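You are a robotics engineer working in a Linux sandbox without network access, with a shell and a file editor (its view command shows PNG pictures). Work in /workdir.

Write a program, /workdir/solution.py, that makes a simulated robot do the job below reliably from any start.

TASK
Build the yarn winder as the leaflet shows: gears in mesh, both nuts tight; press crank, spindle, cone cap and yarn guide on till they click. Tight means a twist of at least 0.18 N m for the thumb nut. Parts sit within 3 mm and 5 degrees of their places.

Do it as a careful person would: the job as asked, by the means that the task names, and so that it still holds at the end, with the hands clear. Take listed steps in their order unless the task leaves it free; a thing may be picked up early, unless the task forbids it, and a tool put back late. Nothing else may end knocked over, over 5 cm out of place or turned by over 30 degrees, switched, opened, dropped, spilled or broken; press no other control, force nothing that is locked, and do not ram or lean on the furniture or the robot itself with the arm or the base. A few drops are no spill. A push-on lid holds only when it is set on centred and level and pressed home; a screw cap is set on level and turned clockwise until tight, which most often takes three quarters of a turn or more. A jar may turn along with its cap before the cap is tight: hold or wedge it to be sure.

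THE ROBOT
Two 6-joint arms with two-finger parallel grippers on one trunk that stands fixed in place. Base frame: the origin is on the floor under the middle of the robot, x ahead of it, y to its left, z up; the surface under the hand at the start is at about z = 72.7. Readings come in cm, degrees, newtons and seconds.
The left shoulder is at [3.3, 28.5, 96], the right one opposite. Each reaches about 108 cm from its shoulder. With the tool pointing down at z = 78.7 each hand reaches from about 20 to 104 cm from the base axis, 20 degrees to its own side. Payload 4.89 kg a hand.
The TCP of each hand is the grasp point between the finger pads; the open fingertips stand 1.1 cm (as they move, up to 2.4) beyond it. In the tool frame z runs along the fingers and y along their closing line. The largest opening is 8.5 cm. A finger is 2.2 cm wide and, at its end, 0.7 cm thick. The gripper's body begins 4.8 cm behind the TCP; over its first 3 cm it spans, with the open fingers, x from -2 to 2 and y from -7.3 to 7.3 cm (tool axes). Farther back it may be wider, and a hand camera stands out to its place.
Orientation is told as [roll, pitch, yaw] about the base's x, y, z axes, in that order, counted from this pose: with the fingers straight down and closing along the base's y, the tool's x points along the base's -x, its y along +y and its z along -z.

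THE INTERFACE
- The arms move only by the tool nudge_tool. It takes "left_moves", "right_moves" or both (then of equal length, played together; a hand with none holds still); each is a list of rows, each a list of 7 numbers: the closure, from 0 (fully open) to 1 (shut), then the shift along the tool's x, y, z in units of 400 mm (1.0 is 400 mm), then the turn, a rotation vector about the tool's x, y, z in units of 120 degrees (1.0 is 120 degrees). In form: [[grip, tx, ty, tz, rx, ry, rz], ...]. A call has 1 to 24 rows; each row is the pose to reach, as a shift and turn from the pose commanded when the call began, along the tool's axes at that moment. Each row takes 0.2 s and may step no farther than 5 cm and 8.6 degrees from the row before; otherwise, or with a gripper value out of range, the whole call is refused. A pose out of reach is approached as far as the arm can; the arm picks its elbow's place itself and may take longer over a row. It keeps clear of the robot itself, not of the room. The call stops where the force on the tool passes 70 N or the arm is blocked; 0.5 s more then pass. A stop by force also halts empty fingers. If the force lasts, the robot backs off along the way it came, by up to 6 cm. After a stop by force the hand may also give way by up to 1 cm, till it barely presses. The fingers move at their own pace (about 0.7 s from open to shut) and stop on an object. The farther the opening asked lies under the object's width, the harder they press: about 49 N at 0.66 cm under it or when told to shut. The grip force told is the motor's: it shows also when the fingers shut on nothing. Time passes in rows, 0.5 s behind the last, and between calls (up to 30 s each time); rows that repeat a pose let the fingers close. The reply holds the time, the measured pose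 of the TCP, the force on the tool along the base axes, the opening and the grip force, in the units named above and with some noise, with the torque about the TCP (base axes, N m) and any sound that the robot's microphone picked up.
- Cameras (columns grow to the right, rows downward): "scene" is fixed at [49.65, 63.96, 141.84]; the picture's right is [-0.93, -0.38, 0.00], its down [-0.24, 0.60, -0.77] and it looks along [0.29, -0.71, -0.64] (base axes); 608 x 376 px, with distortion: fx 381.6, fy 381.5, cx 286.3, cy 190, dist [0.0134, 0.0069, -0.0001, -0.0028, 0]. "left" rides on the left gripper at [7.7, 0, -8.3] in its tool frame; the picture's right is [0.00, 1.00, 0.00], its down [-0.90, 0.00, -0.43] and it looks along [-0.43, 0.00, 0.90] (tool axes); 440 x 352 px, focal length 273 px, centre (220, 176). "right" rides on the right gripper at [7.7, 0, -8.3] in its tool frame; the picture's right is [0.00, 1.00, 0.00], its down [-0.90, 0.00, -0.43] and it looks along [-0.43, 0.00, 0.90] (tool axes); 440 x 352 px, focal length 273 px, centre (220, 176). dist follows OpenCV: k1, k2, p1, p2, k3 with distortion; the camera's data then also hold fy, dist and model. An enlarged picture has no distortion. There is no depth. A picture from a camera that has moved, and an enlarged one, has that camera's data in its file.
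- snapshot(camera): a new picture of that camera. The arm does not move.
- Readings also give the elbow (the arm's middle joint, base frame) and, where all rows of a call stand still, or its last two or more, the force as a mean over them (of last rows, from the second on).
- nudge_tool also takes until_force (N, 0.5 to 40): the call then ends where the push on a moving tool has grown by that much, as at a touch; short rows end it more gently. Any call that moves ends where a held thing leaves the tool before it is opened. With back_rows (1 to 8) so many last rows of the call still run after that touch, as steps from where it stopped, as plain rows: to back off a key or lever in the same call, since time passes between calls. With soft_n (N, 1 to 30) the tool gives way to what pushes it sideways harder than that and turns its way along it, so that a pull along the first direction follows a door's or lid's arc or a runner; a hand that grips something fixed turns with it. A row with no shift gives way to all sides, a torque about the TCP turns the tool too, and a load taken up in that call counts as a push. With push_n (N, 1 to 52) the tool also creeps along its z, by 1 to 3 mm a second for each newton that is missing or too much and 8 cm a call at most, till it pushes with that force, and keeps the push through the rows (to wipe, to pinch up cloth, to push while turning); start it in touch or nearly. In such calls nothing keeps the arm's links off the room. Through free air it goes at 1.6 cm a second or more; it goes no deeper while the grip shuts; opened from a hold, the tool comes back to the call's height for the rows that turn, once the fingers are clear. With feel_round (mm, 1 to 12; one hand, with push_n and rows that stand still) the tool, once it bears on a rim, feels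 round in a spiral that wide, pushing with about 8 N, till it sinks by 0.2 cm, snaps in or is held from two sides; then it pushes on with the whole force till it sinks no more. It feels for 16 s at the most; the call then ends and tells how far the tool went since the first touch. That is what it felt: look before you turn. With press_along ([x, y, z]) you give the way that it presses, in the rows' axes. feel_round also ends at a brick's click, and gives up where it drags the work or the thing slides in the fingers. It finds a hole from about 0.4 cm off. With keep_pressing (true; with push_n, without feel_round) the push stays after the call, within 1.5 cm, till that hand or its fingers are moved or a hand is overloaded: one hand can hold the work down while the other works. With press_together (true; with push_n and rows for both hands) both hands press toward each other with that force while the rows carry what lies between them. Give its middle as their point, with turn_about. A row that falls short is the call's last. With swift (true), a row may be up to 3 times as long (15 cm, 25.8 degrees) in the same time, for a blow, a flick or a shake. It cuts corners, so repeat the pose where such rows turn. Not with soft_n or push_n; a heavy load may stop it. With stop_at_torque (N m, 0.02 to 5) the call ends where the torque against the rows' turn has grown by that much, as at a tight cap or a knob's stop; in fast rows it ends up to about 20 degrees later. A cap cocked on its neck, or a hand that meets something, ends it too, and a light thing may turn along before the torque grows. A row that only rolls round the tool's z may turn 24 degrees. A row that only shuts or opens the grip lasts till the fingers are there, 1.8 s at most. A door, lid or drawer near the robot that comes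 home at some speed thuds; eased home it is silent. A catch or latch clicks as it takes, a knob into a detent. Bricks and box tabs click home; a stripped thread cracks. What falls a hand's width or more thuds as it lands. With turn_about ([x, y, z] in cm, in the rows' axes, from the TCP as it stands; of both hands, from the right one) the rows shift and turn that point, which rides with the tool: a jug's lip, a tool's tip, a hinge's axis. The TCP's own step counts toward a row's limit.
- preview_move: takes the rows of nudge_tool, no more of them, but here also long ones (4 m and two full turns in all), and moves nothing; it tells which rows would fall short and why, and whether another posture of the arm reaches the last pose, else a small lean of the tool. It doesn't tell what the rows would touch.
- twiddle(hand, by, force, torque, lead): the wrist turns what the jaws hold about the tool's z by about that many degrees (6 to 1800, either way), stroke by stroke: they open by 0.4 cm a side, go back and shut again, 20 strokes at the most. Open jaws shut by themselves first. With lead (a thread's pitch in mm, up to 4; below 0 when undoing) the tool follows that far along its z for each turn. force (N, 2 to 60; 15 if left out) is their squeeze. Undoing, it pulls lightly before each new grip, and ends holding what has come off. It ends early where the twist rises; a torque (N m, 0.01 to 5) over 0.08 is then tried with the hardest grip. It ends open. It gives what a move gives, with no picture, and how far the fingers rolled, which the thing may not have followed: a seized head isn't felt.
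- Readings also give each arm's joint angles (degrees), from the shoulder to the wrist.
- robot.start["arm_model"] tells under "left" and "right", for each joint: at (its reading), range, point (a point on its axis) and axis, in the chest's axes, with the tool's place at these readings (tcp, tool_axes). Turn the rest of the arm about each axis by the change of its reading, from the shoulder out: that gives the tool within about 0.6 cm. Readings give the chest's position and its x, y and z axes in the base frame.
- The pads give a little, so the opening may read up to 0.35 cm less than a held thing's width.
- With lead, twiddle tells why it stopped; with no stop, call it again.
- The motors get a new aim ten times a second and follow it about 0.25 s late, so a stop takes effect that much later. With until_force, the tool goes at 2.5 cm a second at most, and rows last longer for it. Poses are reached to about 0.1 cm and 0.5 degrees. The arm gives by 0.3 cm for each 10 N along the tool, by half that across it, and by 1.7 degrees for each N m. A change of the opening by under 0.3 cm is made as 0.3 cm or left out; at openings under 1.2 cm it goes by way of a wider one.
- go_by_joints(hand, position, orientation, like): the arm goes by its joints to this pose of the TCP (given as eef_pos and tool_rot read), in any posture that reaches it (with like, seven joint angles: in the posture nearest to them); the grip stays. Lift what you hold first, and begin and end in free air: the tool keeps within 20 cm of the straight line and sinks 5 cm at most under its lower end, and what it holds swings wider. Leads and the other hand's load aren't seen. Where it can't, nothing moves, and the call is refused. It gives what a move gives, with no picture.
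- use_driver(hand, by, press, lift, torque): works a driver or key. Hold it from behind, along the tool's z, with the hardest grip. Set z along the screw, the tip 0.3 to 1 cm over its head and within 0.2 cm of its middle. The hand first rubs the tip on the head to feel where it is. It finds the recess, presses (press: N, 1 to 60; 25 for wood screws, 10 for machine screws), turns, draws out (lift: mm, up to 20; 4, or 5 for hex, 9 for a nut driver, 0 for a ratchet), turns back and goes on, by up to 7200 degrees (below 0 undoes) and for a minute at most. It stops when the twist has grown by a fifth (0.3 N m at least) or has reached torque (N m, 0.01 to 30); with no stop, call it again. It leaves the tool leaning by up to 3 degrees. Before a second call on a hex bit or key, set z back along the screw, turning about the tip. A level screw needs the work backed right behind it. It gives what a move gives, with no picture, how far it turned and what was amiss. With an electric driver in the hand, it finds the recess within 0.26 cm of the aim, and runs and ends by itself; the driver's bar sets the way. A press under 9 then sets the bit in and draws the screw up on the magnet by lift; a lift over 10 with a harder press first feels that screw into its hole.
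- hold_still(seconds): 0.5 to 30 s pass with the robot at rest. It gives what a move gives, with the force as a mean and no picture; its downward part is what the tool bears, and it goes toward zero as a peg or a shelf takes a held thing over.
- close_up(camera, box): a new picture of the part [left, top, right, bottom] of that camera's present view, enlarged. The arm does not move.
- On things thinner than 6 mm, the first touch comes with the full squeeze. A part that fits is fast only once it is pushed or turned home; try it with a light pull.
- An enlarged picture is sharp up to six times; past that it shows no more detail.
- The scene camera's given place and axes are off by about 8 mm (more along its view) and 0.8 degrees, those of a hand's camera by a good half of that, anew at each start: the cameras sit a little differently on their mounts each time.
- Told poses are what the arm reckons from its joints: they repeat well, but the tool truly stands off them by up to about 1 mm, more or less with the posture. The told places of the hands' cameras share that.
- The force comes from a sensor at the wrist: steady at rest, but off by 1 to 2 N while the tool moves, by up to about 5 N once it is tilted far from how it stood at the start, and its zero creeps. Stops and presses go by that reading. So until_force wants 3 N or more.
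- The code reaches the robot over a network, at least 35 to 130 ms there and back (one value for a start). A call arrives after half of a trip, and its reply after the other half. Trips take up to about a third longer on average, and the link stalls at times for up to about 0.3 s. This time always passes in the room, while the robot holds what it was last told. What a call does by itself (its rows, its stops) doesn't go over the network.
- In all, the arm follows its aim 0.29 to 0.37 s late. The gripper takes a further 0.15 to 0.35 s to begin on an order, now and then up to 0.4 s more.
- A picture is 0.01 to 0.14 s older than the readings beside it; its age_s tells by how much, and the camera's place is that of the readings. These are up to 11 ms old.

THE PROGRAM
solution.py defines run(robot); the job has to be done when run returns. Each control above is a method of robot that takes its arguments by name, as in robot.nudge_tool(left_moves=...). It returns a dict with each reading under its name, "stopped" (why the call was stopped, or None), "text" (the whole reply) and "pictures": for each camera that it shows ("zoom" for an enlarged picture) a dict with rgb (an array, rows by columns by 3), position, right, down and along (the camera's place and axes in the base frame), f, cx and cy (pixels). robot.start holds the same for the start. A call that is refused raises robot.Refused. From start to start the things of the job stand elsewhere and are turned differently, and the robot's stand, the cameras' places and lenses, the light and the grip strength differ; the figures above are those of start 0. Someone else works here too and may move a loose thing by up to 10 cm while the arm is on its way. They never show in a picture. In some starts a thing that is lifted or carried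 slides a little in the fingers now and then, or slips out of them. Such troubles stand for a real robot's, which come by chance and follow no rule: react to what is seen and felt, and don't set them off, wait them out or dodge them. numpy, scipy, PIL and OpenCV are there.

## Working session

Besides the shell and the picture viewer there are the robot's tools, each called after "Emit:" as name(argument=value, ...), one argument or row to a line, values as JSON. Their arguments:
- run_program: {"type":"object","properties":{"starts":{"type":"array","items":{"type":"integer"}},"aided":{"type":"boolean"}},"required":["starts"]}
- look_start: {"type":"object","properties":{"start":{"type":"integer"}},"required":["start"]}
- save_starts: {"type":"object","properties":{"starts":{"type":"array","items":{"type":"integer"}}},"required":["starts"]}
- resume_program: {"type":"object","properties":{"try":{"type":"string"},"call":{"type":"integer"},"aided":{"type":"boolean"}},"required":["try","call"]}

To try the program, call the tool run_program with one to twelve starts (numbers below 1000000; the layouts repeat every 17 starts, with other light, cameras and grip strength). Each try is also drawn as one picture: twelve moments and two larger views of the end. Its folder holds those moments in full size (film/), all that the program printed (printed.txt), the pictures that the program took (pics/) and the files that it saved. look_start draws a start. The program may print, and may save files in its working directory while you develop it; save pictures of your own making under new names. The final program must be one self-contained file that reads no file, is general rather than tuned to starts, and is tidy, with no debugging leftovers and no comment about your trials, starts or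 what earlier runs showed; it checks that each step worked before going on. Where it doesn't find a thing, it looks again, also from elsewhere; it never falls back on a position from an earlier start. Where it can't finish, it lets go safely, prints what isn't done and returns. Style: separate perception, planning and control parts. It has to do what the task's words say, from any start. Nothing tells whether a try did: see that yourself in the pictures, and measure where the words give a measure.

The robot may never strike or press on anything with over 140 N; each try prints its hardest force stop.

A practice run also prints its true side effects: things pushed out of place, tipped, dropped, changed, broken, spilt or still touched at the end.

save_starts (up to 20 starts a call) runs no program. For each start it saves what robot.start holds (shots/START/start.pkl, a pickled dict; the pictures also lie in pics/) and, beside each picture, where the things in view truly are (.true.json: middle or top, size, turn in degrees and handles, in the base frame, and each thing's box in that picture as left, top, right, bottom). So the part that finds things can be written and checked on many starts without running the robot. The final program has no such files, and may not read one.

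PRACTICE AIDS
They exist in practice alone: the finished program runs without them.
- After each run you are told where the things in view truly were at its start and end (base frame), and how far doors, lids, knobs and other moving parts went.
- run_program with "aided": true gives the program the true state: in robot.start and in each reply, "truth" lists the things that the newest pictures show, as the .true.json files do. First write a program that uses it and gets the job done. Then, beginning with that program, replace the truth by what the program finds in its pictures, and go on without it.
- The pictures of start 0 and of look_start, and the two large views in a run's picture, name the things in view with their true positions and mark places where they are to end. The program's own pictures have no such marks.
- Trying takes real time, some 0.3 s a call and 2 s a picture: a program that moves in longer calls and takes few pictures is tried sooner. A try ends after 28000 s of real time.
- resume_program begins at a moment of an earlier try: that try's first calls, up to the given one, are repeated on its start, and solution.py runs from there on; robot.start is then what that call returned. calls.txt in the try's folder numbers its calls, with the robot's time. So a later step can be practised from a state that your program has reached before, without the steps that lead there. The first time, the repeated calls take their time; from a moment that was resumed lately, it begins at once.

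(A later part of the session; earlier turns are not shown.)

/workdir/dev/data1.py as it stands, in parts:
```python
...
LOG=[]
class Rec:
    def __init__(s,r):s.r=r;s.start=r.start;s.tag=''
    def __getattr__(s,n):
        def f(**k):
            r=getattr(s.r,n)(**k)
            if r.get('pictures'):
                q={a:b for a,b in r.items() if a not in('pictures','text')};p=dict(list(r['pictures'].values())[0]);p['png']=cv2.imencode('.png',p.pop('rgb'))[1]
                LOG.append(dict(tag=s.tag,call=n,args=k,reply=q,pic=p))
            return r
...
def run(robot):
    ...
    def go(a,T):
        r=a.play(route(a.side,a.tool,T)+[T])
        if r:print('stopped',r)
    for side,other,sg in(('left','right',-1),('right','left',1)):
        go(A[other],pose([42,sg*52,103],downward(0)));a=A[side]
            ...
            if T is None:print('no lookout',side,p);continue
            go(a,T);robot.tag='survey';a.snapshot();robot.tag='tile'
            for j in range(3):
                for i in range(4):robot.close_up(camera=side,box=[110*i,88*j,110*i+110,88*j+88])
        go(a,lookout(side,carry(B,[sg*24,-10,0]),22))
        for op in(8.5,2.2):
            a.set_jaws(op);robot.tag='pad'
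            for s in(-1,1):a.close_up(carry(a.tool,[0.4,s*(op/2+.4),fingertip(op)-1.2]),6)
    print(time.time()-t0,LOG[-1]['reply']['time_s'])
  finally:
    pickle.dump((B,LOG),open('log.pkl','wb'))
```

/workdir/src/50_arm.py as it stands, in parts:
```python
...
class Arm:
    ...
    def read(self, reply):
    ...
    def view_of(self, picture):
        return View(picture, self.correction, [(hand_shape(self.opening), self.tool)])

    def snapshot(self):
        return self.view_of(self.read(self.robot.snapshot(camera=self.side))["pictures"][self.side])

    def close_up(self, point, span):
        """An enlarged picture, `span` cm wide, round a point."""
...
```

Emit:
run_program(
  starts=[17,18,19,20,21,22,23,24,25],
  aided=true,
)

```text
start 17: the program crashed; ended at 6 s after 3 calls; force stops 0; side effects: none; picture: runs/012_start17/film.png
truly, at the start (base frame, cm): large gear middle [80.9, 21.3, 75.6], turned -136.0 degrees; idler gear middle [68.3, 31.9, 73.8], turned 164.0 degrees; small gear middle [60.8, 16.4, 75.6], turned 48.0 degrees; spacer sleeve middle [90.9, 25.4, 73.8], turned -48.0 degrees; spacer sleeve middle [91.1, 21.4, 73.8], turned 34.0 degrees; bridge plate middle [87.5, -7.7, 74.5], turned -94.0 degrees; yarn cone middle [86.1, -45.8, 76.3], turned -21.0 degrees; thumb nut middle [64.3, -13.8, 73.6], turned -32.0 degrees; thumb nut middle [61.4, -3.5, 73.6], turned 51.0 degrees; crank middle [69.4, 17.1, 74.3], turned -103.0 degrees; cone spindle middle [70.2, -29.9, 74.8], turned -137.0 degrees; cone cap middle [75.9, -42.0, 73.7], turned 144.0 degrees; yarn guide middle [84.6, -40.6, 80.1], turned -94.0 degrees; pate can middle [65.5, 40.5, 73.7], turned -94.0 degrees; toy fish middle [75.7, 39.8,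 73.3], turned -9.0 degrees; winder base middle [76.0, -6.8, 76.2], turned -94.0 degrees
truly, at the end (base frame, cm): large gear middle [80.9, 21.3, 75.6], turned -136.0 degrees; idler gear middle [68.3, 31.9, 73.8], turned 164.0 degrees; small gear middle [60.8, 16.4, 75.6], turned 48.0 degrees; spacer sleeve middle [90.9, 25.4, 73.8], turned -48.0 degrees; spacer sleeve middle [91.1, 21.4, 73.8], turned 34.0 degrees; bridge plate middle [87.5, -7.7, 74.5], turned -94.0 degrees; yarn cone middle [86.1, -45.8, 76.3], turned -21.0 degrees; thumb nut middle [64.3, -13.8, 73.6], turned -32.0 degrees; thumb nut middle [61.4, -3.5, 73.6], turned 51.0 degrees; crank middle [69.4, 17.1, 74.3], turned -103.0 degrees; cone spindle middle [70.2, -29.9, 74.8], turned -137.0 degrees; cone cap middle [75.9, -42.0, 73.7], turned 144.0 degrees; yarn guide middle [84.6, -40.6, 80.1], turned -94.0 degrees; winder base middle [76.0, -6.8, 76.2], turned -94.0 degrees; green project board middle [74.5, -6.7, 73.3], turned -94.0 degrees; yarn winder leaflet middle [109.0, -4.5, 85.3], turned -89.0 degrees
Traceback (most recent call last):
  File "solution.py", line 641, in run
    go(a,T);robot.tag='base';a.close_up(carry(B,[0,0,3]),38)
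                             ~~~~~~~~~~^^^^^^^^^^^^^^^^^^^^^
  File "solution.py", line 598, in close_up
    reply = self.read(self.robot.close_up(camera=self.side, box=box))
  File "solution.py", line 556, in read
    angles = reply[self.side + "_tool_rot"]
             ~~~~~^^^^^^^^^^^^^^^^^^^^^^^^^
KeyError: 'left_tool_rot'

start 18: the program crashed; ended at 6 s after 3 calls; force stops 0; side effects: none; picture: runs/012_start18/film.png
truly, at the start (base frame, cm): large gear middle [68.3, 41.0, 77.5], turned 7.0 degrees; idler gear middle [62.0, 9.4, 75.7], turned 50.0 degrees; small gear middle [60.2, 22.0, 77.5], turned -134.0 degrees; spacer sleeve middle [92.5, 44.8, 74.8], turned 99.0 degrees; spacer sleeve middle [66.0, 51.9, 75.1], turned 167.0 degrees; bridge plate middle [89.0, 12.3, 76.5], turned -84.0 degrees; yarn cone middle [82.5, -24.6, 78.3], turned 105.0 degrees; thumb nut middle [69.2, -12.1, 75.6], turned -11.0 degrees; thumb nut middle [59.8, -1.8, 75.6], turned -89.0 degrees; crank middle [79.8, 42.8, 76.2], turned -102.0 degrees; cone spindle middle [77.0, -7.8, 77.6], turned 111.0 degrees; cone cap middle [66.4, -20.4, 75.7], turned 84.0 degrees; yarn guide middle [92.0, -20.5, 82.0], turned -84.0 degrees; winder base middle [77.6, 11.1, 78.2], turned -84.0 degrees; green project board middle [76.1, 11.0, 75.2], turned -84.0 degrees; pate can middle [59.0, 55.9, 75.7], turned -84.0 degrees
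truly, at the end (base frame, cm): large gear middle [68.3, 41.0, 77.5], turned 7.0 degrees; idler gear middle [62.0, 9.4, 75.7], turned 50.0 degrees; small gear middle [60.2, 22.0, 77.5], turned -134.0 degrees; spacer sleeve middle [92.5, 44.8, 74.8], turned 99.0 degrees; spacer sleeve middle [66.0, 51.9, 75.1], turned 167.0 degrees; bridge plate middle [89.0, 12.3, 76.5], turned -84.0 degrees; yarn cone middle [82.5, -24.6, 78.3], turned 105.0 degrees; thumb nut middle [69.2, -12.1, 75.6], turned -11.0 degrees; thumb nut middle [59.8, -1.8, 75.6], turned -89.0 degrees; crank middle [79.8, 42.8, 76.2], turned -102.0 degrees; cone spindle middle [77.0, -7.8, 77.6], turned 111.0 degrees; cone cap middle [66.4, -20.4, 75.7], turned 84.0 degrees; yarn guide middle [92.0, -20.5, 82.0], turned -84.0 degrees; winder base middle [77.6, 11.1, 78.2], turned -84.0 degrees; green project board middle [76.1, 11.0, 75.2], turned -84.0 degrees; yarn winder leaflet middle [107.0, 21.6, 87.2], turned -84.0 degrees
Traceback (most recent call last):
  File "solution.py", line 641, in run
    go(a,T);robot.tag='base';a.close_up(carry(B,[0,0,3]),38)
                             ~~~~~~~~~~^^^^^^^^^^^^^^^^^^^^^
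  File "solution.py", line 598, in close_up
    reply = self.read(self.robot.close_up(camera=self.side, box=box))
  File "solution.py", line 556, in read
    angles = reply[self.side + "_tool_rot"]
             ~~~~~^^^^^^^^^^^^^^^^^^^^^^^^^
KeyError: 'left_tool_rot'

start 19: the program crashed; ended at 5 s after 3 calls; force stops 0; side effects: none; picture: runs/012_start19/film.png
truly, at the start (base frame, cm): large gear middle [67.5, -26.8, 76.9], turned 85.0 degrees; idler gear middle [85.3, -1.5, 75.1], turned 79.0 degrees; small gear middle [92.8, -11.3, 76.9], turned -148.0 degrees; spacer sleeve middle [64.9, -15.7, 75.1], turned 31.0 degrees; spacer sleeve middle [70.5, -2.8, 75.1], turned 177.0 degrees; bridge plate middle [92.6, -32.8, 75.8], turned -104.0 degrees; yarn cone middle [91.5, -69.9, 76.7], turned -47.0 degrees; thumb nut middle [69.0, -38.0, 74.9], turned -124.0 degrees; thumb nut middle [81.7, -55.6, 74.9], turned 89.0 degrees; crank middle [95.2, -3.9, 75.5], turned -25.0 degrees; cone spindle middle [74.1, -53.1, 76.1], turned -91.0 degrees; cone cap middle [58.6, -60.9, 75.0], turned 57.0 degrees; yarn guide middle [84.1, -64.7, 81.4], turned -104.0 degrees; pate can middle [79.2, 18.5, 75.0], turned -104.0 degrees
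truly, at the end (base frame, cm): large gear middle [67.5, -26.8, 76.9], turned 85.0 degrees; idler gear middle [85.3, -1.5, 75.1], turned 79.0 degrees; small gear middle [92.8, -11.3, 76.9], turned -148.0 degrees; spacer sleeve middle [64.9, -15.7, 75.1], turned 31.0 degrees; spacer sleeve middle [70.5, -2.8, 75.1], turned 177.0 degrees; bridge plate middle [92.6, -32.8, 75.8], turned -104.0 degrees; yarn cone middle [91.5, -69.9, 76.7], turned -47.0 degrees; thumb nut middle [69.0, -38.0, 74.9], turned -124.0 degrees; thumb nut middle [81.7, -55.6, 74.9], turned 89.0 degrees; crank middle [95.2, -3.9, 75.5], turned -25.0 degrees; cone spindle middle [74.1, -53.1, 76.1], turned -91.0 degrees; cone cap middle [58.6, -60.9, 75.0], turned 57.0 degrees; yarn guide middle [84.1, -64.7, 81.4], turned -104.0 degrees; winder base middle [81.4, -30.0, 77.5], turned -104.0 degrees; green project board middle [80.0, -29.6, 74.6], turned -104.0 degrees; yarn winder leaflet middle [112.7, -36.6, 86.6], turned -110.0 degrees
Traceback (most recent call last):
  File "solution.py", line 641, in run
    go(a,T);robot.tag='base';a.close_up(carry(B,[0,0,3]),38)
                             ~~~~~~~~~~^^^^^^^^^^^^^^^^^^^^^
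  File "solution.py", line 598, in close_up
    reply = self.read(self.robot.close_up(camera=self.side, box=box))
  File "solution.py", line 556, in read
    angles = reply[self.side + "_tool_rot"]
             ~~~~~^^^^^^^^^^^^^^^^^^^^^^^^^
KeyError: 'left_tool_rot'

start 20: the program crashed; ended at 7 s after 3 calls; force stops 0; side effects: none; picture: runs/012_start20/film.png
truly, at the start (base frame, cm): large gear middle [57.5, 42.5, 76.3], turned 179.0 degrees; idler gear middle [76.8, 63.1, 74.5], turned -163.0 degrees; small gear middle [88.9, 45.5, 76.3], turned -132.0 degrees; spacer sleeve middle [67.3, 52.8, 74.5], turned 47.0 degrees; spacer sleeve middle [78.0, 48.1, 74.5], turned -29.0 degrees; bridge plate middle [90.1, 25.3, 75.2], turned -80.0 degrees; yarn cone middle [70.3, -12.0, 77.0], turned 130.0 degrees; thumb nut middle [69.5, 14.3, 74.3], turned 31.0 degrees; thumb nut middle [61.1, 12.4, 74.3], turned -108.0 degrees; crank middle [69.1, 61.2, 74.6], turned -63.0 degrees; cone spindle middle [78.2, 0.8, 75.5], turned 118.0 degrees; cone cap middle [82.6, -20.7, 73.5], turned 53.0 degrees; yarn guide middle [95.7, -7.2, 80.8], turned -80.0 degrees; pate can middle [56.7, 66.4, 74.4], turned -80.0 degrees; catnip tin middle [55.1, 75.3, 74.7], turned -80.0 degrees; toy fish middle [66.7, 68.3, 74.0], turned 5.0 degrees
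truly, at the end (base frame, cm): large gear middle [57.5, 42.5, 76.3], turned 179.0 degrees; idler gear middle [76.8, 63.1, 74.5], turned -163.0 degrees; small gear middle [88.9, 45.5, 76.3], turned -132.0 degrees; spacer sleeve middle [67.3, 52.8, 74.5], turned 47.0 degrees; spacer sleeve middle [78.0, 48.1, 74.5], turned -29.0 degrees; bridge plate middle [90.1, 25.3, 75.2], turned -80.0 degrees; yarn cone middle [70.3, -12.0, 77.0], turned 130.0 degrees; thumb nut middle [69.5, 14.3, 74.3], turned 31.0 degrees; thumb nut middle [61.1, 12.4, 74.3], turned -108.0 degrees; crank middle [69.1, 61.2, 74.6], turned -63.0 degrees; cone spindle middle [78.2, 0.8, 75.5], turned 118.0 degrees; cone cap middle [82.6, -20.7, 73.5], turned 53.0 degrees; winder base middle [78.8, 23.2, 76.9], turned -80.0 degrees; green project board middle [77.3, 23.0, 74.0], turned -80.0 degrees; yarn winder leaflet middle [110.3, 33.2, 86.0], turned -84.0 degrees
Traceback (most recent call last):
  File "solution.py", line 641, in run
    go(a,T);robot.tag='base';a.close_up(carry(B,[0,0,3]),38)
                             ~~~~~~~~~~^^^^^^^^^^^^^^^^^^^^^
  File "solution.py", line 598, in close_up
    reply = self.read(self.robot.close_up(camera=self.side, box=box))
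  File "solution.py", line 556, in read
    angles = reply[self.side + "_tool_rot"]
             ~~~~~^^^^^^^^^^^^^^^^^^^^^^^^^
KeyError: 'left_tool_rot'

start 21: the program crashed; ended at 5 s after 3 calls; force stops 0; side effects: none; picture: runs/012_start21/film.png
truly, at the start (base frame, cm): large gear middle [76.2, 17.6, 76.9], turned 10.0 degrees; idler gear middle [97.2, 28.9, 75.1], turned -4.0 degrees; small gear middle [84.0, 36.2, 76.2], turned -14.0 degrees; spacer sleeve middle [94.8, 6.1, 75.2], turned -118.0 degrees; spacer sleeve middle [69.3, 8.7, 75.2], turned 121.0 degrees; bridge plate middle [92.6, -8.5, 75.9], turned -97.0 degrees; yarn cone middle [72.9, -48.3, 77.3], turned -26.0 degrees; thumb nut middle [70.1, -25.9, 75.0], turned -160.0 degrees; thumb nut middle [63.5, -2.5, 75.0], turned 129.0 degrees; crank middle [66.6, 23.6, 75.6], turned -128.0 degrees; cone spindle middle [77.6, -27.8, 79.4], turned -97.0 degrees; cone cap middle [59.1, -44.2, 75.1], turned -63.0 degrees; yarn guide middle [88.1, -41.2, 81.4], turned -97.0 degrees; pate can middle [73.1, 40.8, 75.1], turned -97.0 degrees; catnip tin middle [74.2, 49.7, 75.4], turned -97.0 degrees; toy fish middle [83.2, 39.6, 74.7], turned -12.0 degrees
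truly, at the end (base frame, cm): large gear middle [76.2, 17.6, 76.9], turned 10.0 degrees; idler gear middle [97.2, 28.9, 75.1], turned -4.0 degrees; small gear middle [84.0, 36.2, 76.2], turned -14.0 degrees; spacer sleeve middle [94.8, 6.1, 75.2], turned -118.0 degrees; spacer sleeve middle [69.3, 8.7, 75.2], turned 121.0 degrees; bridge plate middle [92.6, -8.5, 75.9], turned -97.0 degrees; yarn cone middle [72.9, -48.3, 77.3], turned -26.0 degrees; thumb nut middle [70.1, -25.9, 75.0], turned -160.0 degrees; thumb nut middle [63.5, -2.5, 75.0], turned 129.0 degrees; crank middle [66.6, 23.6, 75.6], turned -128.0 degrees; cone spindle middle [77.6, -27.8, 79.4], turned -97.0 degrees; cone cap middle [59.1, -44.2, 75.1], turned -63.0 degrees; yarn guide middle [88.1, -41.2, 81.4], turned -97.0 degrees; winder base middle [81.2, -7.1, 77.6], turned -97.0 degrees; green project board middle [79.7, -6.9, 74.6], turned -97.0 degrees; yarn winder leaflet middle [113.3, -12.3, 86.6], turned -109.0 degrees
Traceback (most recent call last):
  File "solution.py", line 641, in run
    go(a,T);robot.tag='base';a.close_up(carry(B,[0,0,3]),38)
                             ~~~~~~~~~~^^^^^^^^^^^^^^^^^^^^^
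  File "solution.py", line 598, in close_up
    reply = self.read(self.robot.close_up(camera=self.side, box=box))
  File "solution.py", line 556, in read
    angles = reply[self.side + "_tool_rot"]
             ~~~~~^^^^^^^^^^^^^^^^^^^^^^^^^
KeyError: 'left_tool_rot'

start 22: the program crashed; ended at 6 s after 3 calls; force stops 0; side effects: none; picture: runs/012_start22/film.png
truly, at the start (base frame, cm): large gear middle [56.7, 4.2, 77.5], turned -118.0 degrees; idler gear middle [57.6, 21.2, 75.7], turned -34.0 degrees; small gear middle [71.4, 21.4, 77.5], turned 179.0 degrees; spacer sleeve middle [59.9, 13.3, 75.7], turned -94.0 degrees; spacer sleeve middle [86.3, 18.3, 75.7], turned 136.0 degrees; bridge plate middle [82.5, 3.8, 76.4], turned -92.0 degrees; yarn cone middle [71.6, -30.5, 78.2], turned 19.0 degrees; thumb nut middle [57.9, -9.3, 75.5], turned -107.0 degrees; thumb nut middle [82.8, -13.3, 75.5], turned 71.0 degrees; crank middle [81.7, 42.3, 76.0], turned -82.0 degrees; cone spindle middle [64.5, -18.3, 76.7], turned -113.0 degrees; cone cap middle [57.0, -32.9, 75.6], turned -124.0 degrees; yarn guide middle [80.9, -29.2, 82.0], turned -92.0 degrees; winder base middle [71.0, 4.2, 78.1], turned -92.0 degrees; green project board middle [69.5, 4.2, 75.2], turned -92.0 degrees; pate can middle [58.6, 51.1, 75.6], turned -92.0 degrees
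truly, at the end (base frame, cm): large gear middle [56.7, 4.2, 77.5], turned -118.0 degrees; idler gear middle [57.6, 21.2, 75.7], turned -34.0 degrees; small gear middle [71.4, 21.4, 77.5], turned 179.0 degrees; spacer sleeve middle [59.9, 13.3, 75.7], turned -94.0 degrees; spacer sleeve middle [86.3, 18.3, 75.7], turned 136.0 degrees; bridge plate middle [82.5, 3.8, 76.4], turned -92.0 degrees; yarn cone middle [71.6, -30.5, 78.2], turned 19.0 degrees; thumb nut middle [57.9, -9.3, 75.5], turned -107.0 degrees; thumb nut middle [82.8, -13.3, 75.5], turned 71.0 degrees; crank middle [81.7, 42.3, 76.0], turned -82.0 degrees; cone spindle middle [64.5, -18.3, 76.7], turned -113.0 degrees; cone cap middle [57.0, -32.9, 75.6], turned -124.0 degrees; yarn guide middle [80.9, -29.2, 82.0], turned -92.0 degrees; winder base middle [71.0, 4.2, 78.1], turned -92.0 degrees; green project board middle [69.5, 4.2, 75.2], turned -92.0 degrees; yarn winder leaflet middle [103.3, 3.3, 87.2], turned -85.0 degrees
Traceback (most recent call last):
  File "solution.py", line 641, in run
    go(a,T);robot.tag='base';a.close_up(carry(B,[0,0,3]),38)
                             ~~~~~~~~~~^^^^^^^^^^^^^^^^^^^^^
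  File "solution.py", line 598, in close_up
    reply = self.read(self.robot.close_up(camera=self.side, box=box))
  File "solution.py", line 556, in read
    angles = reply[self.side + "_tool_rot"]
             ~~~~~^^^^^^^^^^^^^^^^^^^^^^^^^
KeyError: 'left_tool_rot'

start 23: the program crashed; ended at 6 s after 3 calls; force stops 0; side effects: none; picture: runs/012_start23/film.png
truly, at the start (base frame, cm): large gear middle [76.0, 14.6, 75.6], turned 155.0 degrees; idler gear middle [90.9, 19.8, 73.8], turned -176.0 degrees; small gear middle [92.5, 9.8, 75.6], turned -166.0 degrees; spacer sleeve middle [73.0, 34.7, 73.1], turned 170.0 degrees; spacer sleeve middle [67.3, 4.9, 73.9], turned 134.0 degrees; bridge plate middle [90.0, -10.2, 74.6], turned -100.0 degrees; yarn cone middle [66.5, -48.8, 75.9], turned -8.0 degrees; thumb nut middle [64.9, -19.4, 73.7], turned -80.0 degrees; thumb nut middle [85.0, -33.3, 73.7], turned 169.0 degrees; crank middle [102.8, 19.8, 73.9], turned 145.0 degrees; cone spindle middle [63.8, -12.6, 74.8], turned -156.0 degrees; cone cap middle [66.8, -39.4, 73.8], turned 87.0 degrees; yarn guide middle [83.7, -42.5, 80.1], turned -100.0 degrees; winder base middle [78.7, -8.1, 76.3], turned -100.0 degrees; green project board middle [77.2, -7.8, 73.3], turned -100.0 degrees; pate can middle [73.2, 40.1, 73.8], turned -100.0 degrees
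truly, at the end (base frame, cm): large gear middle [76.0, 14.6, 75.6], turned 155.0 degrees; idler gear middle [90.9, 19.8, 73.8], turned -176.0 degrees; small gear middle [92.5, 9.8, 75.6], turned -166.0 degrees; spacer sleeve middle [73.0, 34.7, 73.1], turned 170.0 degrees; spacer sleeve middle [67.3, 4.9, 73.9], turned 134.0 degrees; bridge plate middle [90.0, -10.2, 74.6], turned -100.0 degrees; yarn cone middle [66.5, -48.8, 75.9], turned -8.0 degrees; thumb nut middle [64.9, -19.4, 73.7], turned -80.0 degrees; thumb nut middle [85.0, -33.3, 73.7], turned 169.0 degrees; crank middle [102.8, 19.8, 73.9], turned 145.0 degrees; cone spindle middle [63.8, -12.6, 74.8], turned -156.0 degrees; cone cap middle [66.8, -39.4, 73.8], turned 87.0 degrees; yarn guide middle [83.7, -42.5, 80.1], turned -100.0 degrees; winder base middle [78.7, -8.1, 76.3], turned -100.0 degrees; green project board middle [77.2, -7.8, 73.3], turned -100.0 degrees; yarn winder leaflet middle [107.1, -13.9, 85.3], turned -98.0 degrees
Traceback (most recent call last):
  File "solution.py", line 641, in run
    go(a,T);robot.tag='base';a.close_up(carry(B,[0,0,3]),38)
                             ~~~~~~~~~~^^^^^^^^^^^^^^^^^^^^^
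  File "solution.py", line 598, in close_up
    reply = self.read(self.robot.close_up(camera=self.side, box=box))
  File "solution.py", line 556, in read
    angles = reply[self.side + "_tool_rot"]
             ~~~~~^^^^^^^^^^^^^^^^^^^^^^^^^
KeyError: 'left_tool_rot'

start 24: the program crashed; ended at 5 s after 3 calls; force stops 0; side effects: none; picture: runs/012_start24/film.png
truly, at the start (base frame, cm): large gear middle [86.5, 29.5, 77.2], turned -156.0 degrees; idler gear middle [72.3, 22.4, 75.4], turned -180.0 degrees; small gear middle [87.4, 12.2, 77.2], turned -42.0 degrees; spacer sleeve middle [63.3, -7.4, 75.4], turned -105.0 degrees; spacer sleeve middle [70.1, 14.8, 75.4], turned 156.0 degrees; bridge plate middle [83.2, -3.8, 76.1], turned -93.0 degrees; yarn cone middle [59.6, -40.5, 77.9], turned 151.0 degrees; thumb nut middle [59.6, -23.4, 75.2], turned 25.0 degrees; thumb nut middle [52.5, -4.6, 75.2], turned 122.0 degrees; crank middle [58.2, 12.0, 75.8], turned 48.0 degrees; cone spindle middle [69.5, -24.1, 79.6], turned -93.0 degrees; cone cap middle [74.2, -42.4, 75.3], turned 146.0 degrees; yarn guide middle [80.9, -36.8, 81.7], turned -93.0 degrees; winder base middle [71.7, -3.2, 77.8], turned -93.0 degrees; green project board middle [70.2, -3.1, 74.9], turned -93.0 degrees; pate can middle [60.3, 44.0, 75.3], turned -93.0 degrees
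truly, at the end (base frame, cm): large gear middle [86.5, 29.5, 77.2], turned -156.0 degrees; idler gear middle [72.3, 22.4, 75.4], turned -180.0 degrees; small gear middle [87.4, 12.2, 77.2], turned -42.0 degrees; spacer sleeve middle [63.3, -7.4, 75.4], turned -105.0 degrees; spacer sleeve middle [70.1, 14.8, 75.4], turned 156.0 degrees; bridge plate middle [83.2, -3.8, 76.1], turned -93.0 degrees; yarn cone middle [59.6, -40.5, 77.9], turned 151.0 degrees; thumb nut middle [59.6, -23.4, 75.2], turned 25.0 degrees; thumb nut middle [52.5, -4.6, 75.2], turned 122.0 degrees; crank middle [58.2, 12.0, 75.8], turned 48.0 degrees; cone spindle middle [69.5, -24.1, 79.6], turned -93.0 degrees; cone cap middle [74.2, -42.4, 75.3], turned 146.0 degrees; yarn guide middle [80.9, -36.8, 81.7], turned -93.0 degrees; winder base middle [71.7, -3.2, 77.8], turned -93.0 degrees; green project board middle [70.2, -3.1, 74.9], turned -93.0 degrees; yarn winder leaflet middle [104.7, -2.8, 86.9], turned -98.0 degrees
Traceback (most recent call last):
  File "solution.py", line 641, in run
    go(a,T);robot.tag='base';a.close_up(carry(B,[0,0,3]),38)
                             ~~~~~~~~~~^^^^^^^^^^^^^^^^^^^^^
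  File "solution.py", line 598, in close_up
    reply = self.read(self.robot.close_up(camera=self.side, box=box))
  File "solution.py", line 556, in read
    angles = reply[self.side + "_tool_rot"]
             ~~~~~^^^^^^^^^^^^^^^^^^^^^^^^^
KeyError: 'left_tool_rot'

start 25: the program crashed; ended at 5 s after 3 calls; force stops 0; side effects: none; picture: runs/012_start25/film.png
truly, at the start (base frame, cm): large gear middle [65.3, 26.7, 76.1], turned 61.0 degrees; idler gear middle [59.1, 13.3, 74.3], turned 32.0 degrees; small gear middle [83.6, 22.3, 76.1], turned 158.0 degrees; spacer sleeve middle [56.9, 3.0, 74.3], turned 83.0 degrees; spacer sleeve middle [74.4, 15.9, 74.3], turned -163.0 degrees; bridge plate middle [87.1, -9.1, 75.0], turned -93.0 degrees; yarn cone middle [58.2, -46.7, 76.8], turned -136.0 degrees; thumb nut middle [65.4, -22.4, 74.1], turned 76.0 degrees; thumb nut middle [90.5, -37.1, 74.1], turned -55.0 degrees; crank middle [91.9, 19.1, 74.7], turned 89.0 degrees; cone spindle middle [74.1, -27.1, 75.3], turned 164.0 degrees; cone cap middle [55.7, -41.0, 74.2], turned 86.0 degrees; yarn guide middle [85.0, -42.0, 80.6], turned -93.0 degrees; pate can middle [64.0, 38.6, 74.2], turned -93.0 degrees; toy fish middle [74.2, 38.1, 73.8], turned -8.0 degrees; catnip tin middle [64.4, 47.6, 74.5], turned -93.0 degrees
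truly, at the end (base frame, cm): large gear middle [65.3, 26.7, 76.1], turned 61.0 degrees; idler gear middle [59.1, 13.3, 74.3], turned 32.0 degrees; small gear middle [83.6, 22.3, 76.1], turned 158.0 degrees; spacer sleeve middle [56.9, 3.0, 74.3], turned 83.0 degrees; spacer sleeve middle [74.4, 15.9, 74.3], turned -163.0 degrees; bridge plate middle [87.1, -9.1, 75.0], turned -93.0 degrees; yarn cone middle [58.2, -46.7, 76.8], turned -136.0 degrees; thumb nut middle [65.4, -22.4, 74.1], turned 76.0 degrees; thumb nut middle [90.5, -37.1, 74.1], turned -55.0 degrees; crank middle [91.9, 19.1, 74.7], turned 89.0 degrees; cone spindle middle [74.1, -27.1, 75.3], turned 164.0 degrees; cone cap middle [55.7, -41.0, 74.2], turned 86.0 degrees; yarn guide middle [85.0, -42.0, 80.6], turned -93.0 degrees; winder base middle [75.6, -8.5, 76.7], turned -93.0 degrees; green project board middle [74.1, -8.4, 73.8], turned -93.0 degrees; yarn winder leaflet middle [106.6, -4.2, 85.8], turned -86.0 degrees
Traceback (most recent call last):
  File "solution.py", line 641, in run
    go(a,T);robot.tag='base';a.close_up(carry(B,[0,0,3]),38)
                             ~~~~~~~~~~^^^^^^^^^^^^^^^^^^^^^
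  File "solution.py", line 598, in close_up
    reply = self.read(self.robot.close_up(camera=self.side, box=box))
  File "solution.py", line 556, in read
    angles = reply[self.side + "_tool_rot"]
             ~~~~~^^^^^^^^^^^^^^^^^^^^^^^^^
KeyError: 'left_tool_rot'
```

```bash
cd /workdir; tail -n 3 runs/*/printed.txt | tail -40 | cut -c1-200
```

```text
==> runs/012_start18/printed.txt <==
    angles = reply[self.side + "_tool_rot"]
             ~~~~~^^^^^^^^^^^^^^^^^^^^^^^^^
KeyError: 'left_tool_rot'

==> runs/012_start19/printed.txt <==
    angles = reply[self.side + "_tool_rot"]
             ~~~~~^^^^^^^^^^^^^^^^^^^^^^^^^
KeyError: 'left_tool_rot'

==> runs/012_start20/printed.txt <==
    angles = reply[self.side + "_tool_rot"]
             ~~~~~^^^^^^^^^^^^^^^^^^^^^^^^^
KeyError: 'left_tool_rot'

==> runs/012_start21/printed.txt <==
    angles = reply[self.side + "_tool_rot"]
             ~~~~~^^^^^^^^^^^^^^^^^^^^^^^^^
KeyError: 'left_tool_rot'

==> runs/012_start22/printed.txt <==
    angles = reply[self.side + "_tool_rot"]
             ~~~~~^^^^^^^^^^^^^^^^^^^^^^^^^
KeyError: 'left_tool_rot'

==> runs/012_start23/printed.txt <==
    angles = reply[self.side + "_tool_rot"]
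             ~~~~~^^^^^^^^^^^^^^^^^^^^^^^^^
KeyError: 'left_tool_rot'

==> runs/012_start24/printed.txt <==
    angles = reply[self.side + "_tool_rot"]
             ~~~~~^^^^^^^^^^^^^^^^^^^^^^^^^
KeyError: 'left_tool_rot'

==> runs/012_start25/printed.txt <==
    angles = reply[self.side + "_tool_rot"]
             ~~~~~^^^^^^^^^^^^^^^^^^^^^^^^^
KeyError: 'left_tool_rot'
```

```bash
cd /workdir && python - <<'E'
p='src/50_arm.py';s=open(p).read()
s=s.replace('self.view_of(self.read(self.robot.snapshot(camera=self.side))["pictures"][self.side])','self.view_of(self.robot.snapshot(camera=self.side)["pictures"][self.side])')
s=s.replace('''        reply = self.read(self.robot.close_up(camera=self.side, box=box))
        return self.view_of(reply["pictures"]["zoom"])''','''        return self.view_of(self.robot.close_up(camera=self.side, box=box)["pictures"]["zoom"])''')
open(p,'w').write(s)
p='dev/data1.py';s=open(p).read()
s=s.replace("            if r.get('pictures'):","            if 'left_eef_pos' in r:s.prev=s.last;s.last={a:b for a,b in r.items() if a not in('pictures','text','truth')}\n            if r.get('pictures'):").replace("s.tag=''","s.tag='';s.last=None").replace("reply=q,","reply=q,last=s.last,prev=s.prev,")
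s=s.replace("        if r:print('stopped',r)","        if r:print('stopped',r)\n        a.read(robot.hold_still(seconds=.5))").replace("LOG[-1]['reply']['time_s']","robot.last['time_s'],LOG[-1]['reply'].keys()")
open(p,'w').write(s)
E
cat src/*.py dev/data1.py > solution.py
```

```text
(no output)
```

Emit:
run_program(
  starts=[21],
  aided=true,
)

```text
start 21: the program ran to its end; ended at 89 s after 160 calls; force stops 0; side effects: none; picture: runs/013_start21/film.png
truly, at the start (base frame, cm): large gear middle [76.2, 17.6, 76.9], turned 10.0 degrees; idler gear middle [97.2, 28.9, 75.1], turned -4.0 degrees; small gear middle [84.0, 36.2, 76.2], turned -14.0 degrees; spacer sleeve middle [94.8, 6.1, 75.2], turned -118.0 degrees; spacer sleeve middle [69.3, 8.7, 75.2], turned 121.0 degrees; bridge plate middle [92.6, -8.5, 75.9], turned -97.0 degrees; yarn cone middle [72.9, -48.3, 77.3], turned -26.0 degrees; thumb nut middle [70.1, -25.9, 75.0], turned -160.0 degrees; thumb nut middle [63.5, -2.5, 75.0], turned 129.0 degrees; crank middle [66.6, 23.6, 75.6], turned -128.0 degrees; cone spindle middle [77.6, -27.8, 79.4], turned -97.0 degrees; cone cap middle [59.1, -44.2, 75.1], turned -63.0 degrees; yarn guide middle [88.1, -41.2, 81.4], turned -97.0 degrees; pate can middle [73.1, 40.8, 75.1], turned -97.0 degrees; catnip tin middle [74.2, 49.7, 75.4], turned -97.0 degrees; toy fish middle [83.2, 39.6, 74.7], turned -12.0 degrees
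truly, at the end (base frame, cm): large gear middle [76.2, 17.6, 76.9], turned 10.0 degrees; idler gear middle [97.2, 28.9, 75.1], turned -4.0 degrees; small gear middle [84.0, 36.2, 76.2], turned -14.0 degrees; spacer sleeve middle [94.8, 6.1, 75.2], turned -118.0 degrees; spacer sleeve middle [69.3, 8.7, 75.2], turned 121.0 degrees; bridge plate middle [92.6, -8.5, 75.9], turned -97.0 degrees; yarn cone middle [72.9, -48.3, 77.3], turned -26.0 degrees; thumb nut middle [70.1, -25.9, 75.0], turned -160.0 degrees; thumb nut middle [63.5, -2.5, 75.0], turned 129.0 degrees; crank middle [66.6, 23.6, 75.6], turned -128.0 degrees; cone spindle middle [77.6, -27.8, 79.4], turned -97.0 degrees; cone cap middle [59.1, -44.2, 75.1], turned -63.0 degrees; yarn guide middle [88.1, -41.2, 81.4], turned -97.0 degrees; winder base middle [81.2, -7.1, 77.6], turned -97.0 degrees; green project board middle [79.7, -6.9, 74.6], turned -97.0 degrees; catnip tin middle [74.2, 49.7, 75.4], turned -97.0 degrees
109.37757515907288 89.3 dict_keys(['stopped', '3.12 times; it has an f, cx and cy of its own', 'truth'])
```

Emit:
run_program(
  starts=[18,19,20,23,26,28,33],
  aided=true,
)

```text
start 18: the program ran to its end; ended at 91 s after 160 calls; force stops 0; side effects: none; picture: runs/014_start18/film.png
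truly, at the start (base frame, cm): large gear middle [68.3, 41.0, 77.5], turned 7.0 degrees; idler gear middle [62.0, 9.4, 75.7], turned 50.0 degrees; small gear middle [60.2, 22.0, 77.5], turned -134.0 degrees; spacer sleeve middle [92.5, 44.8, 74.8], turned 99.0 degrees; spacer sleeve middle [66.0, 51.9, 75.1], turned 167.0 degrees; bridge plate middle [89.0, 12.3, 76.5], turned -84.0 degrees; yarn cone middle [82.5, -24.6, 78.3], turned 105.0 degrees; thumb nut middle [69.2, -12.1, 75.6], turned -11.0 degrees; thumb nut middle [59.8, -1.8, 75.6], turned -89.0 degrees; crank middle [79.8, 42.8, 76.2], turned -102.0 degrees; cone spindle middle [77.0, -7.8, 77.6], turned 111.0 degrees; cone cap middle [66.4, -20.4, 75.7], turned 84.0 degrees; yarn guide middle [92.0, -20.5, 82.0], turned -84.0 degrees; winder base middle [77.6, 11.1, 78.2], turned -84.0 degrees; green project board middle [76.1, 11.0, 75.2], turned -84.0 degrees; pate can middle [59.0, 55.9, 75.7], turned -84.0 degrees
truly, at the end (base frame, cm): large gear middle [68.3, 41.0, 77.5], turned 7.0 degrees; idler gear middle [62.0, 9.4, 75.7], turned 50.0 degrees; small gear middle [60.2, 22.0, 77.5], turned -134.0 degrees; spacer sleeve middle [92.5, 44.8, 74.8], turned 99.0 degrees; spacer sleeve middle [66.0, 51.9, 75.1], turned 167.0 degrees; bridge plate middle [89.0, 12.3, 76.5], turned -84.0 degrees; yarn cone middle [82.5, -24.6, 78.3], turned 105.0 degrees; thumb nut middle [69.2, -12.1, 75.6], turned -11.0 degrees; thumb nut middle [59.8, -1.8, 75.6], turned -89.0 degrees; crank middle [79.8, 42.8, 76.2], turned -102.0 degrees; cone spindle middle [77.0, -7.8, 77.6], turned 111.0 degrees; cone cap middle [66.4, -20.4, 75.7], turned 84.0 degrees; yarn guide middle [92.0, -20.5, 82.0], turned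 -84.0 degrees; winder base middle [77.6, 11.1, 78.2], turned -84.0 degrees; green project board middle [76.1, 11.0, 75.2], turned -84.0 degrees; pate can middle [59.0, 55.9, 75.7], turned -84.0 degrees
131.59993243217468 91.2 dict_keys(['stopped', '3.12 times; it has an f, cx and cy of its own', 'truth'])

start 19: the program ran to its end; ended at 94 s after 160 calls; force stops 0; side effects: none; picture: runs/014_start19/film.png
truly, at the start (base frame, cm): large gear middle [67.5, -26.8, 76.9], turned 85.0 degrees; idler gear middle [85.3, -1.5, 75.1], turned 79.0 degrees; small gear middle [92.8, -11.3, 76.9], turned -148.0 degrees; spacer sleeve middle [64.9, -15.7, 75.1], turned 31.0 degrees; spacer sleeve middle [70.5, -2.8, 75.1], turned 177.0 degrees; bridge plate middle [92.6, -32.8, 75.8], turned -104.0 degrees; yarn cone middle [91.5, -69.9, 76.7], turned -47.0 degrees; thumb nut middle [69.0, -38.0, 74.9], turned -124.0 degrees; thumb nut middle [81.7, -55.6, 74.9], turned 89.0 degrees; crank middle [95.2, -3.9, 75.5], turned -25.0 degrees; cone spindle middle [74.1, -53.1, 76.1], turned -91.0 degrees; cone cap middle [58.6, -60.9, 75.0], turned 57.0 degrees; yarn guide middle [84.1, -64.7, 81.4], turned -104.0 degrees; pate can middle [79.2, 18.5, 75.0], turned -104.0 degrees
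truly, at the end (base frame, cm): large gear middle [67.5, -26.8, 76.9], turned 85.0 degrees; idler gear middle [85.3, -1.5, 75.1], turned 79.0 degrees; small gear middle [92.8, -11.3, 76.9], turned -148.0 degrees; spacer sleeve middle [64.9, -15.7, 75.1], turned 31.0 degrees; spacer sleeve middle [70.5, -2.8, 75.1], turned 177.0 degrees; bridge plate middle [92.6, -32.8, 75.8], turned -104.0 degrees; yarn cone middle [91.5, -69.9, 76.7], turned -47.0 degrees; thumb nut middle [69.0, -38.0, 74.9], turned -124.0 degrees; thumb nut middle [81.7, -55.6, 74.9], turned 89.0 degrees; crank middle [95.2, -3.9, 75.5], turned -25.0 degrees; cone spindle middle [74.1, -53.1, 76.1], turned -91.0 degrees; cone cap middle [58.6, -60.9, 75.0], turned 57.0 degrees; yarn guide middle [84.1, -64.7, 81.4], turned -104.0 degrees; winder base middle [81.4, -30.0, 77.5], turned -104.0 degrees; green project board middle [80.0, -29.6, 74.6], turned -104.0 degrees; red shorts middle [83.8, -90.3, 76.7], its own corners (two of the hem, then the upper outer ends) [[79.7, -88.2, 73.4], [77.4, -101.0, 73.4], [87.5, -103.4, 73.9], [93.6, -89.7, 73.5]], the middle of its top edge [84.0, -98.1, 73.4], 18% lying open
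146.1522822380066 94.0 dict_keys(['stopped', '3.12 times; it has an f, cx and cy of its own', 'truth'])

start 20: the program ran to its end; ended at 93 s after 160 calls; force stops 0; side effects: none; picture: runs/014_start20/film.png
truly, at the start (base frame, cm): large gear middle [57.5, 42.5, 76.3], turned 179.0 degrees; idler gear middle [76.8, 63.1, 74.5], turned -163.0 degrees; small gear middle [88.9, 45.5, 76.3], turned -132.0 degrees; spacer sleeve middle [67.3, 52.8, 74.5], turned 47.0 degrees; spacer sleeve middle [78.0, 48.1, 74.5], turned -29.0 degrees; bridge plate middle [90.1, 25.3, 75.2], turned -80.0 degrees; yarn cone middle [70.3, -12.0, 77.0], turned 130.0 degrees; thumb nut middle [69.5, 14.3, 74.3], turned 31.0 degrees; thumb nut middle [61.1, 12.4, 74.3], turned -108.0 degrees; crank middle [69.1, 61.2, 74.6], turned -63.0 degrees; cone spindle middle [78.2, 0.8, 75.5], turned 118.0 degrees; cone cap middle [82.6, -20.7, 73.5], turned 53.0 degrees; yarn guide middle [95.7, -7.2, 80.8], turned -80.0 degrees; pate can middle [56.7, 66.4, 74.4], turned -80.0 degrees; catnip tin middle [55.1, 75.3, 74.7], turned -80.0 degrees; toy fish middle [66.7, 68.3, 74.0], turned 5.0 degrees
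truly, at the end (base frame, cm): large gear middle [57.5, 42.5, 76.3], turned 179.0 degrees; idler gear middle [76.8, 63.1, 74.5], turned -163.0 degrees; small gear middle [88.9, 45.5, 76.3], turned -132.0 degrees; spacer sleeve middle [67.3, 52.8, 74.5], turned 47.0 degrees; spacer sleeve middle [78.0, 48.1, 74.5], turned -29.0 degrees; bridge plate middle [90.1, 25.3, 75.2], turned -80.0 degrees; yarn cone middle [70.3, -12.0, 77.0], turned 130.0 degrees; thumb nut middle [69.5, 14.3, 74.3], turned 31.0 degrees; thumb nut middle [61.1, 12.4, 74.3], turned -108.0 degrees; crank middle [69.1, 61.2, 74.6], turned -63.0 degrees; cone spindle middle [78.2, 0.8, 75.5], turned 118.0 degrees; cone cap middle [82.6, -20.7, 73.5], turned 53.0 degrees; yarn guide middle [95.7, -7.2, 80.8], turned -80.0 degrees; winder base middle [78.8, 23.2, 76.9], turned -80.0 degrees; green project board middle [77.3, 23.0, 74.0], turned -80.0 degrees; pate can middle [56.7, 66.4, 74.4], turned -80.0 degrees
143.3289659023285 92.9 dict_keys(['stopped', '3.12 times; it has an f, cx and cy of its own', 'truth'])

start 23: the program ran to its end; ended at 99 s after 160 calls; force stops 0; side effects: none; picture: runs/014_start23/film.png
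truly, at the start (base frame, cm): large gear middle [76.0, 14.6, 75.6], turned 155.0 degrees; idler gear middle [90.9, 19.8, 73.8], turned -176.0 degrees; small gear middle [92.5, 9.8, 75.6], turned -166.0 degrees; spacer sleeve middle [73.0, 34.7, 73.1], turned 170.0 degrees; spacer sleeve middle [67.3, 4.9, 73.9], turned 134.0 degrees; bridge plate middle [90.0, -10.2, 74.6], turned -100.0 degrees; yarn cone middle [66.5, -48.8, 75.9], turned -8.0 degrees; thumb nut middle [64.9, -19.4, 73.7], turned -80.0 degrees; thumb nut middle [85.0, -33.3, 73.7], turned 169.0 degrees; crank middle [102.8, 19.8, 73.9], turned 145.0 degrees; cone spindle middle [63.8, -12.6, 74.8], turned -156.0 degrees; cone cap middle [66.8, -39.4, 73.8], turned 87.0 degrees; yarn guide middle [83.7, -42.5, 80.1], turned -100.0 degrees; winder base middle [78.7, -8.1, 76.3], turned -100.0 degrees; green project board middle [77.2, -7.8, 73.3], turned -100.0 degrees; pate can middle [73.2, 40.1, 73.8], turned -100.0 degrees
truly, at the end (base frame, cm): large gear middle [76.0, 14.6, 75.6], turned 155.0 degrees; idler gear middle [90.9, 19.8, 73.8], turned -176.0 degrees; small gear middle [92.5, 9.8, 75.6], turned -166.0 degrees; spacer sleeve middle [73.0, 34.7, 73.1], turned 170.0 degrees; spacer sleeve middle [67.3, 4.9, 73.9], turned 134.0 degrees; bridge plate middle [90.0, -10.2, 74.6], turned -100.0 degrees; yarn cone middle [66.5, -48.8, 75.9], turned -8.0 degrees; thumb nut middle [64.9, -19.4, 73.7], turned -80.0 degrees; thumb nut middle [85.0, -33.3, 73.7], turned 169.0 degrees; crank middle [102.8, 19.8, 73.9], turned 145.0 degrees; cone spindle middle [63.8, -12.6, 74.8], turned -156.0 degrees; cone cap middle [66.8, -39.4, 73.8], turned 87.0 degrees; yarn guide middle [83.7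, -42.5, 80.1], turned -100.0 degrees; winder base middle [78.7, -8.1, 76.3], turned -100.0 degrees; green project board middle [77.2, -7.8, 73.3], turned -100.0 degrees; yarn winder leaflet middle [107.1, -13.9, 85.3], turned -98.0 degrees
135.01733469963074 99.2 dict_keys(['stopped', '3.12 times; it has an f, cx and cy of its own', 'truth'])

start 26: the program ran to its end; ended at 88 s after 160 calls; force stops 0; side effects: none; picture: runs/014_start26/film.png
truly, at the start (base frame, cm): large gear middle [81.1, 16.7, 77.2], turned -27.0 degrees; idler gear middle [78.1, 30.2, 75.4], turned 156.0 degrees; small gear middle [68.5, 3.8, 77.2], turned 1.0 degrees; spacer sleeve middle [71.4, 9.3, 75.4], turned 56.0 degrees; spacer sleeve middle [86.2, 32.3, 75.4], turned 72.0 degrees; bridge plate middle [97.8, -5.2, 76.1], turned -94.0 degrees; yarn cone middle [71.1, -42.2, 77.9], turned -170.0 degrees; thumb nut middle [71.6, -21.4, 75.2], turned 64.0 degrees; thumb nut middle [75.7, -7.7, 75.2], turned -109.0 degrees; crank middle [99.3, 17.6, 75.8], turned -179.0 degrees; cone spindle middle [83.0, -22.8, 76.4], turned -8.0 degrees; cone cap middle [68.6, -34.1, 75.3], turned 35.0 degrees; yarn guide middle [94.9, -38.0, 81.7], turned -94.0 degrees; pate can middle [76.1, 43.2, 75.3], turned -94.0 degrees; catnip tin middle [76.8, 52.1, 75.6], turned -94.0 degrees; toy fish middle [86.3, 42.4, 74.9], turned -9.0 degrees
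truly, at the end (base frame, cm): large gear middle [81.1, 16.7, 77.2], turned -27.0 degrees; idler gear middle [78.1, 30.2, 75.4], turned 156.0 degrees; small gear middle [68.5, 3.8, 77.2], turned 1.0 degrees; spacer sleeve middle [71.4, 9.3, 75.4], turned 56.0 degrees; spacer sleeve middle [86.2, 32.3, 75.4], turned 72.0 degrees; bridge plate middle [97.8, -5.2, 76.1], turned -94.0 degrees; yarn cone middle [71.1, -42.2, 77.9], turned -170.0 degrees; thumb nut middle [71.6, -21.4, 75.2], turned 64.0 degrees; thumb nut middle [75.7, -7.7, 75.2], turned -109.0 degrees; crank middle [99.3, 17.6, 75.8], turned -179.0 degrees; cone spindle middle [83.0, -22.8, 76.4], turned -8.0 degrees; cone cap middle [68.6, -34.1, 75.3], turned 35.0 degrees; yarn guide middle [94.9, -38.0, 81.7], turned -94.0 degrees; winder base middle [86.4, -4.3, 77.8], turned -94.0 degrees; green project board middle [84.9, -4.2, 74.9], turned -94.0 degrees; red shorts middle [98.8, -63.3, 77.0], its own corners (two of the hem, then the upper outer ends) [[94.4, -61.9, 73.8], [94.3, -74.9, 73.7], [104.7, -75.6, 74.2], [108.4, -61.1, 73.8]], the middle of its top edge [100.3, -71.0, 73.8], 18% lying open
139.34388256072998 87.8 dict_keys(['stopped', '3.12 times; it has an f, cx and cy of its own', 'truth'])

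start 28: the program ran to its end; ended at 88 s after 160 calls; force stops 0; side effects: none; picture: runs/014_start28/film.png
truly, at the start (base frame, cm): large gear middle [64.2, 41.8, 76.4], turned -179.0 degrees; idler gear middle [62.4, 9.7, 74.6], turned -167.0 degrees; small gear middle [84.3, 30.4, 76.4], turned 102.0 degrees; spacer sleeve middle [63.3, 25.7, 74.7], turned 136.0 degrees; spacer sleeve middle [69.4, 28.3, 74.7], turned -39.0 degrees; bridge plate middle [90.8, 4.7, 75.4], turned -88.0 degrees; yarn cone middle [89.1, -33.9, 77.2], turned -178.0 degrees; thumb nut middle [66.2, -2.9, 74.5], turned -63.0 degrees; thumb nut middle [62.0, -21.8, 74.5], turned 30.0 degrees; crank middle [92.0, 35.5, 75.1], turned 154.0 degrees; cone spindle middle [71.9, -13.6, 75.6], turned 158.0 degrees; cone cap middle [101.1, -31.8, 73.7], turned -75.0 degrees; yarn guide middle [91.3, -28.3, 80.9], turned -88.0 degrees; pate can middle [64.1, 50.5, 74.6], turned -88.0 degrees; toy fish middle [74.3, 50.8, 74.2], turned -3.0 degrees; catnip tin middle [63.8, 59.5, 74.9], turned -88.0 degrees
truly, at the end (base frame, cm): large gear middle [64.2, 41.8, 76.4], turned -179.0 degrees; idler gear middle [62.4, 9.7, 74.6], turned -167.0 degrees; small gear middle [84.3, 30.4, 76.4], turned 102.0 degrees; spacer sleeve middle [63.3, 25.7, 74.7], turned 136.0 degrees; spacer sleeve middle [69.4, 28.3, 74.7], turned -39.0 degrees; bridge plate middle [90.8, 4.7, 75.4], turned -88.0 degrees; yarn cone middle [89.1, -33.9, 77.2], turned -178.0 degrees; thumb nut middle [66.2, -2.9, 74.5], turned -63.0 degrees; thumb nut middle [62.0, -21.8, 74.5], turned 30.0 degrees; crank middle [92.0, 35.5, 75.1], turned 154.0 degrees; cone spindle middle [71.9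, -13.6, 75.6], turned 158.0 degrees; cone cap middle [101.1, -31.8, 73.7], turned -75.0 degrees; yarn guide middle [91.3, -28.3, 80.9], turned -88.0 degrees; winder base middle [79.3, 4.4, 77.1], turned -88.0 degrees; green project board middle [77.8, 4.3, 74.1], turned -88.0 degrees; yarn winder leaflet middle [108.7, 0.3, 86.1], turned -90.0 degrees
128.03401136398315 88.0 dict_keys(['stopped', '3.12 times; it has an f, cx and cy of its own', 'truth'])

start 33: the program ran to its end; ended at 94 s after 160 calls; force stops 0; side effects: none; picture: runs/014_start33/film.png
truly, at the start (base frame, cm): large gear middle [70.0, 11.2, 76.9], turned 168.0 degrees; idler gear middle [69.7, 24.3, 75.1], turned -18.0 degrees; small gear middle [69.1, -7.0, 76.9], turned 135.0 degrees; spacer sleeve middle [92.0, 11.8, 75.2], turned -94.0 degrees; spacer sleeve middle [66.2, 0.8, 75.2], turned 78.0 degrees; bridge plate middle [94.2, -8.3, 75.9], turned -89.0 degrees; yarn cone middle [85.0, -38.6, 77.7], turned 9.0 degrees; thumb nut middle [71.1, -15.8, 75.0], turned 48.0 degrees; thumb nut middle [90.2, -30.3, 75.0], turned -39.0 degrees; crank middle [101.3, 19.0, 75.1], turned 22.0 degrees; cone spindle middle [73.3, -23.9, 76.1], turned 13.0 degrees; cone cap middle [82.6, -53.2, 74.2], turned -94.0 degrees; yarn guide middle [94.1, -41.3, 81.4], turned -89.0 degrees; pate can middle [68.3, 37.9, 75.1], turned -89.0 degrees; toy fish middle [78.5, 38.0, 74.7], turned -4.0 degrees; catnip tin middle [68.2, 46.9, 75.4], turned -89.0 degrees
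truly, at the end (base frame, cm): spacer sleeve middle [92.0, 11.8, 75.2], turned -94.0 degrees; bridge plate middle [94.2, -8.3, 75.9], turned -89.0 degrees; yarn cone middle [85.0, -38.6, 77.7], turned 9.0 degrees; thumb nut middle [90.2, -30.3, 75.0], turned -39.0 degrees; crank middle [101.3, 19.0, 75.1], turned 22.0 degrees; cone spindle middle [73.3, -23.9, 76.1], turned 13.0 degrees; cone cap middle [82.6, -53.2, 74.2], turned -94.0 degrees; yarn guide middle [94.1, -41.3, 81.4], turned -89.0 degrees; winder base middle [82.7, -8.5, 77.6], turned -89.0 degrees; green project board middle [81.2, -8.5, 74.6], turned -89.0 degrees; catnip tin middle [68.2, 46.9, 75.4], turned -89.0 degrees; yarn winder leaflet middle [113.1, -19.4, 86.6], turned -89.0 degrees; pate can middle [68.3, 37.9, 75.1], turned -89.0 degrees; red shorts middle [100.4, -66.2, 76.7], its own corners (two of the hem, then the upper outer ends) [[95.8, -65.2, 73.5], [96.8, -78.1, 73.5], [107.3, -77.9, 73.9], [109.7, -63.1, 73.6]], the middle of its top edge [102.5, -73.7, 73.5], 18% lying open; small brown carton right bottom flap middle [71.0, 62.4, 74.0], turned to -0.0 degrees (shut 90.0, open 0.0); small brown carton back bottom flap middle [70.6, 65.4, 74.7], turned to 0.0 degrees (shut 90.0, open 0.0)
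truly, parts that move: small brown carton back bottom flap turns from 90 (shut) to 0 (open) degrees: 0 at the start, 0 to 0 on the way, 0 at the end; small brown carton right bottom flap turns from 90 (shut) to 0 (open) degrees: -0 at the start, -0 to -0 on the way, -0 at the end
144.4826591014862 93.7 dict_keys(['stopped', '3.12 times; it has an f, cx and cy of its own', 'truth'])
```

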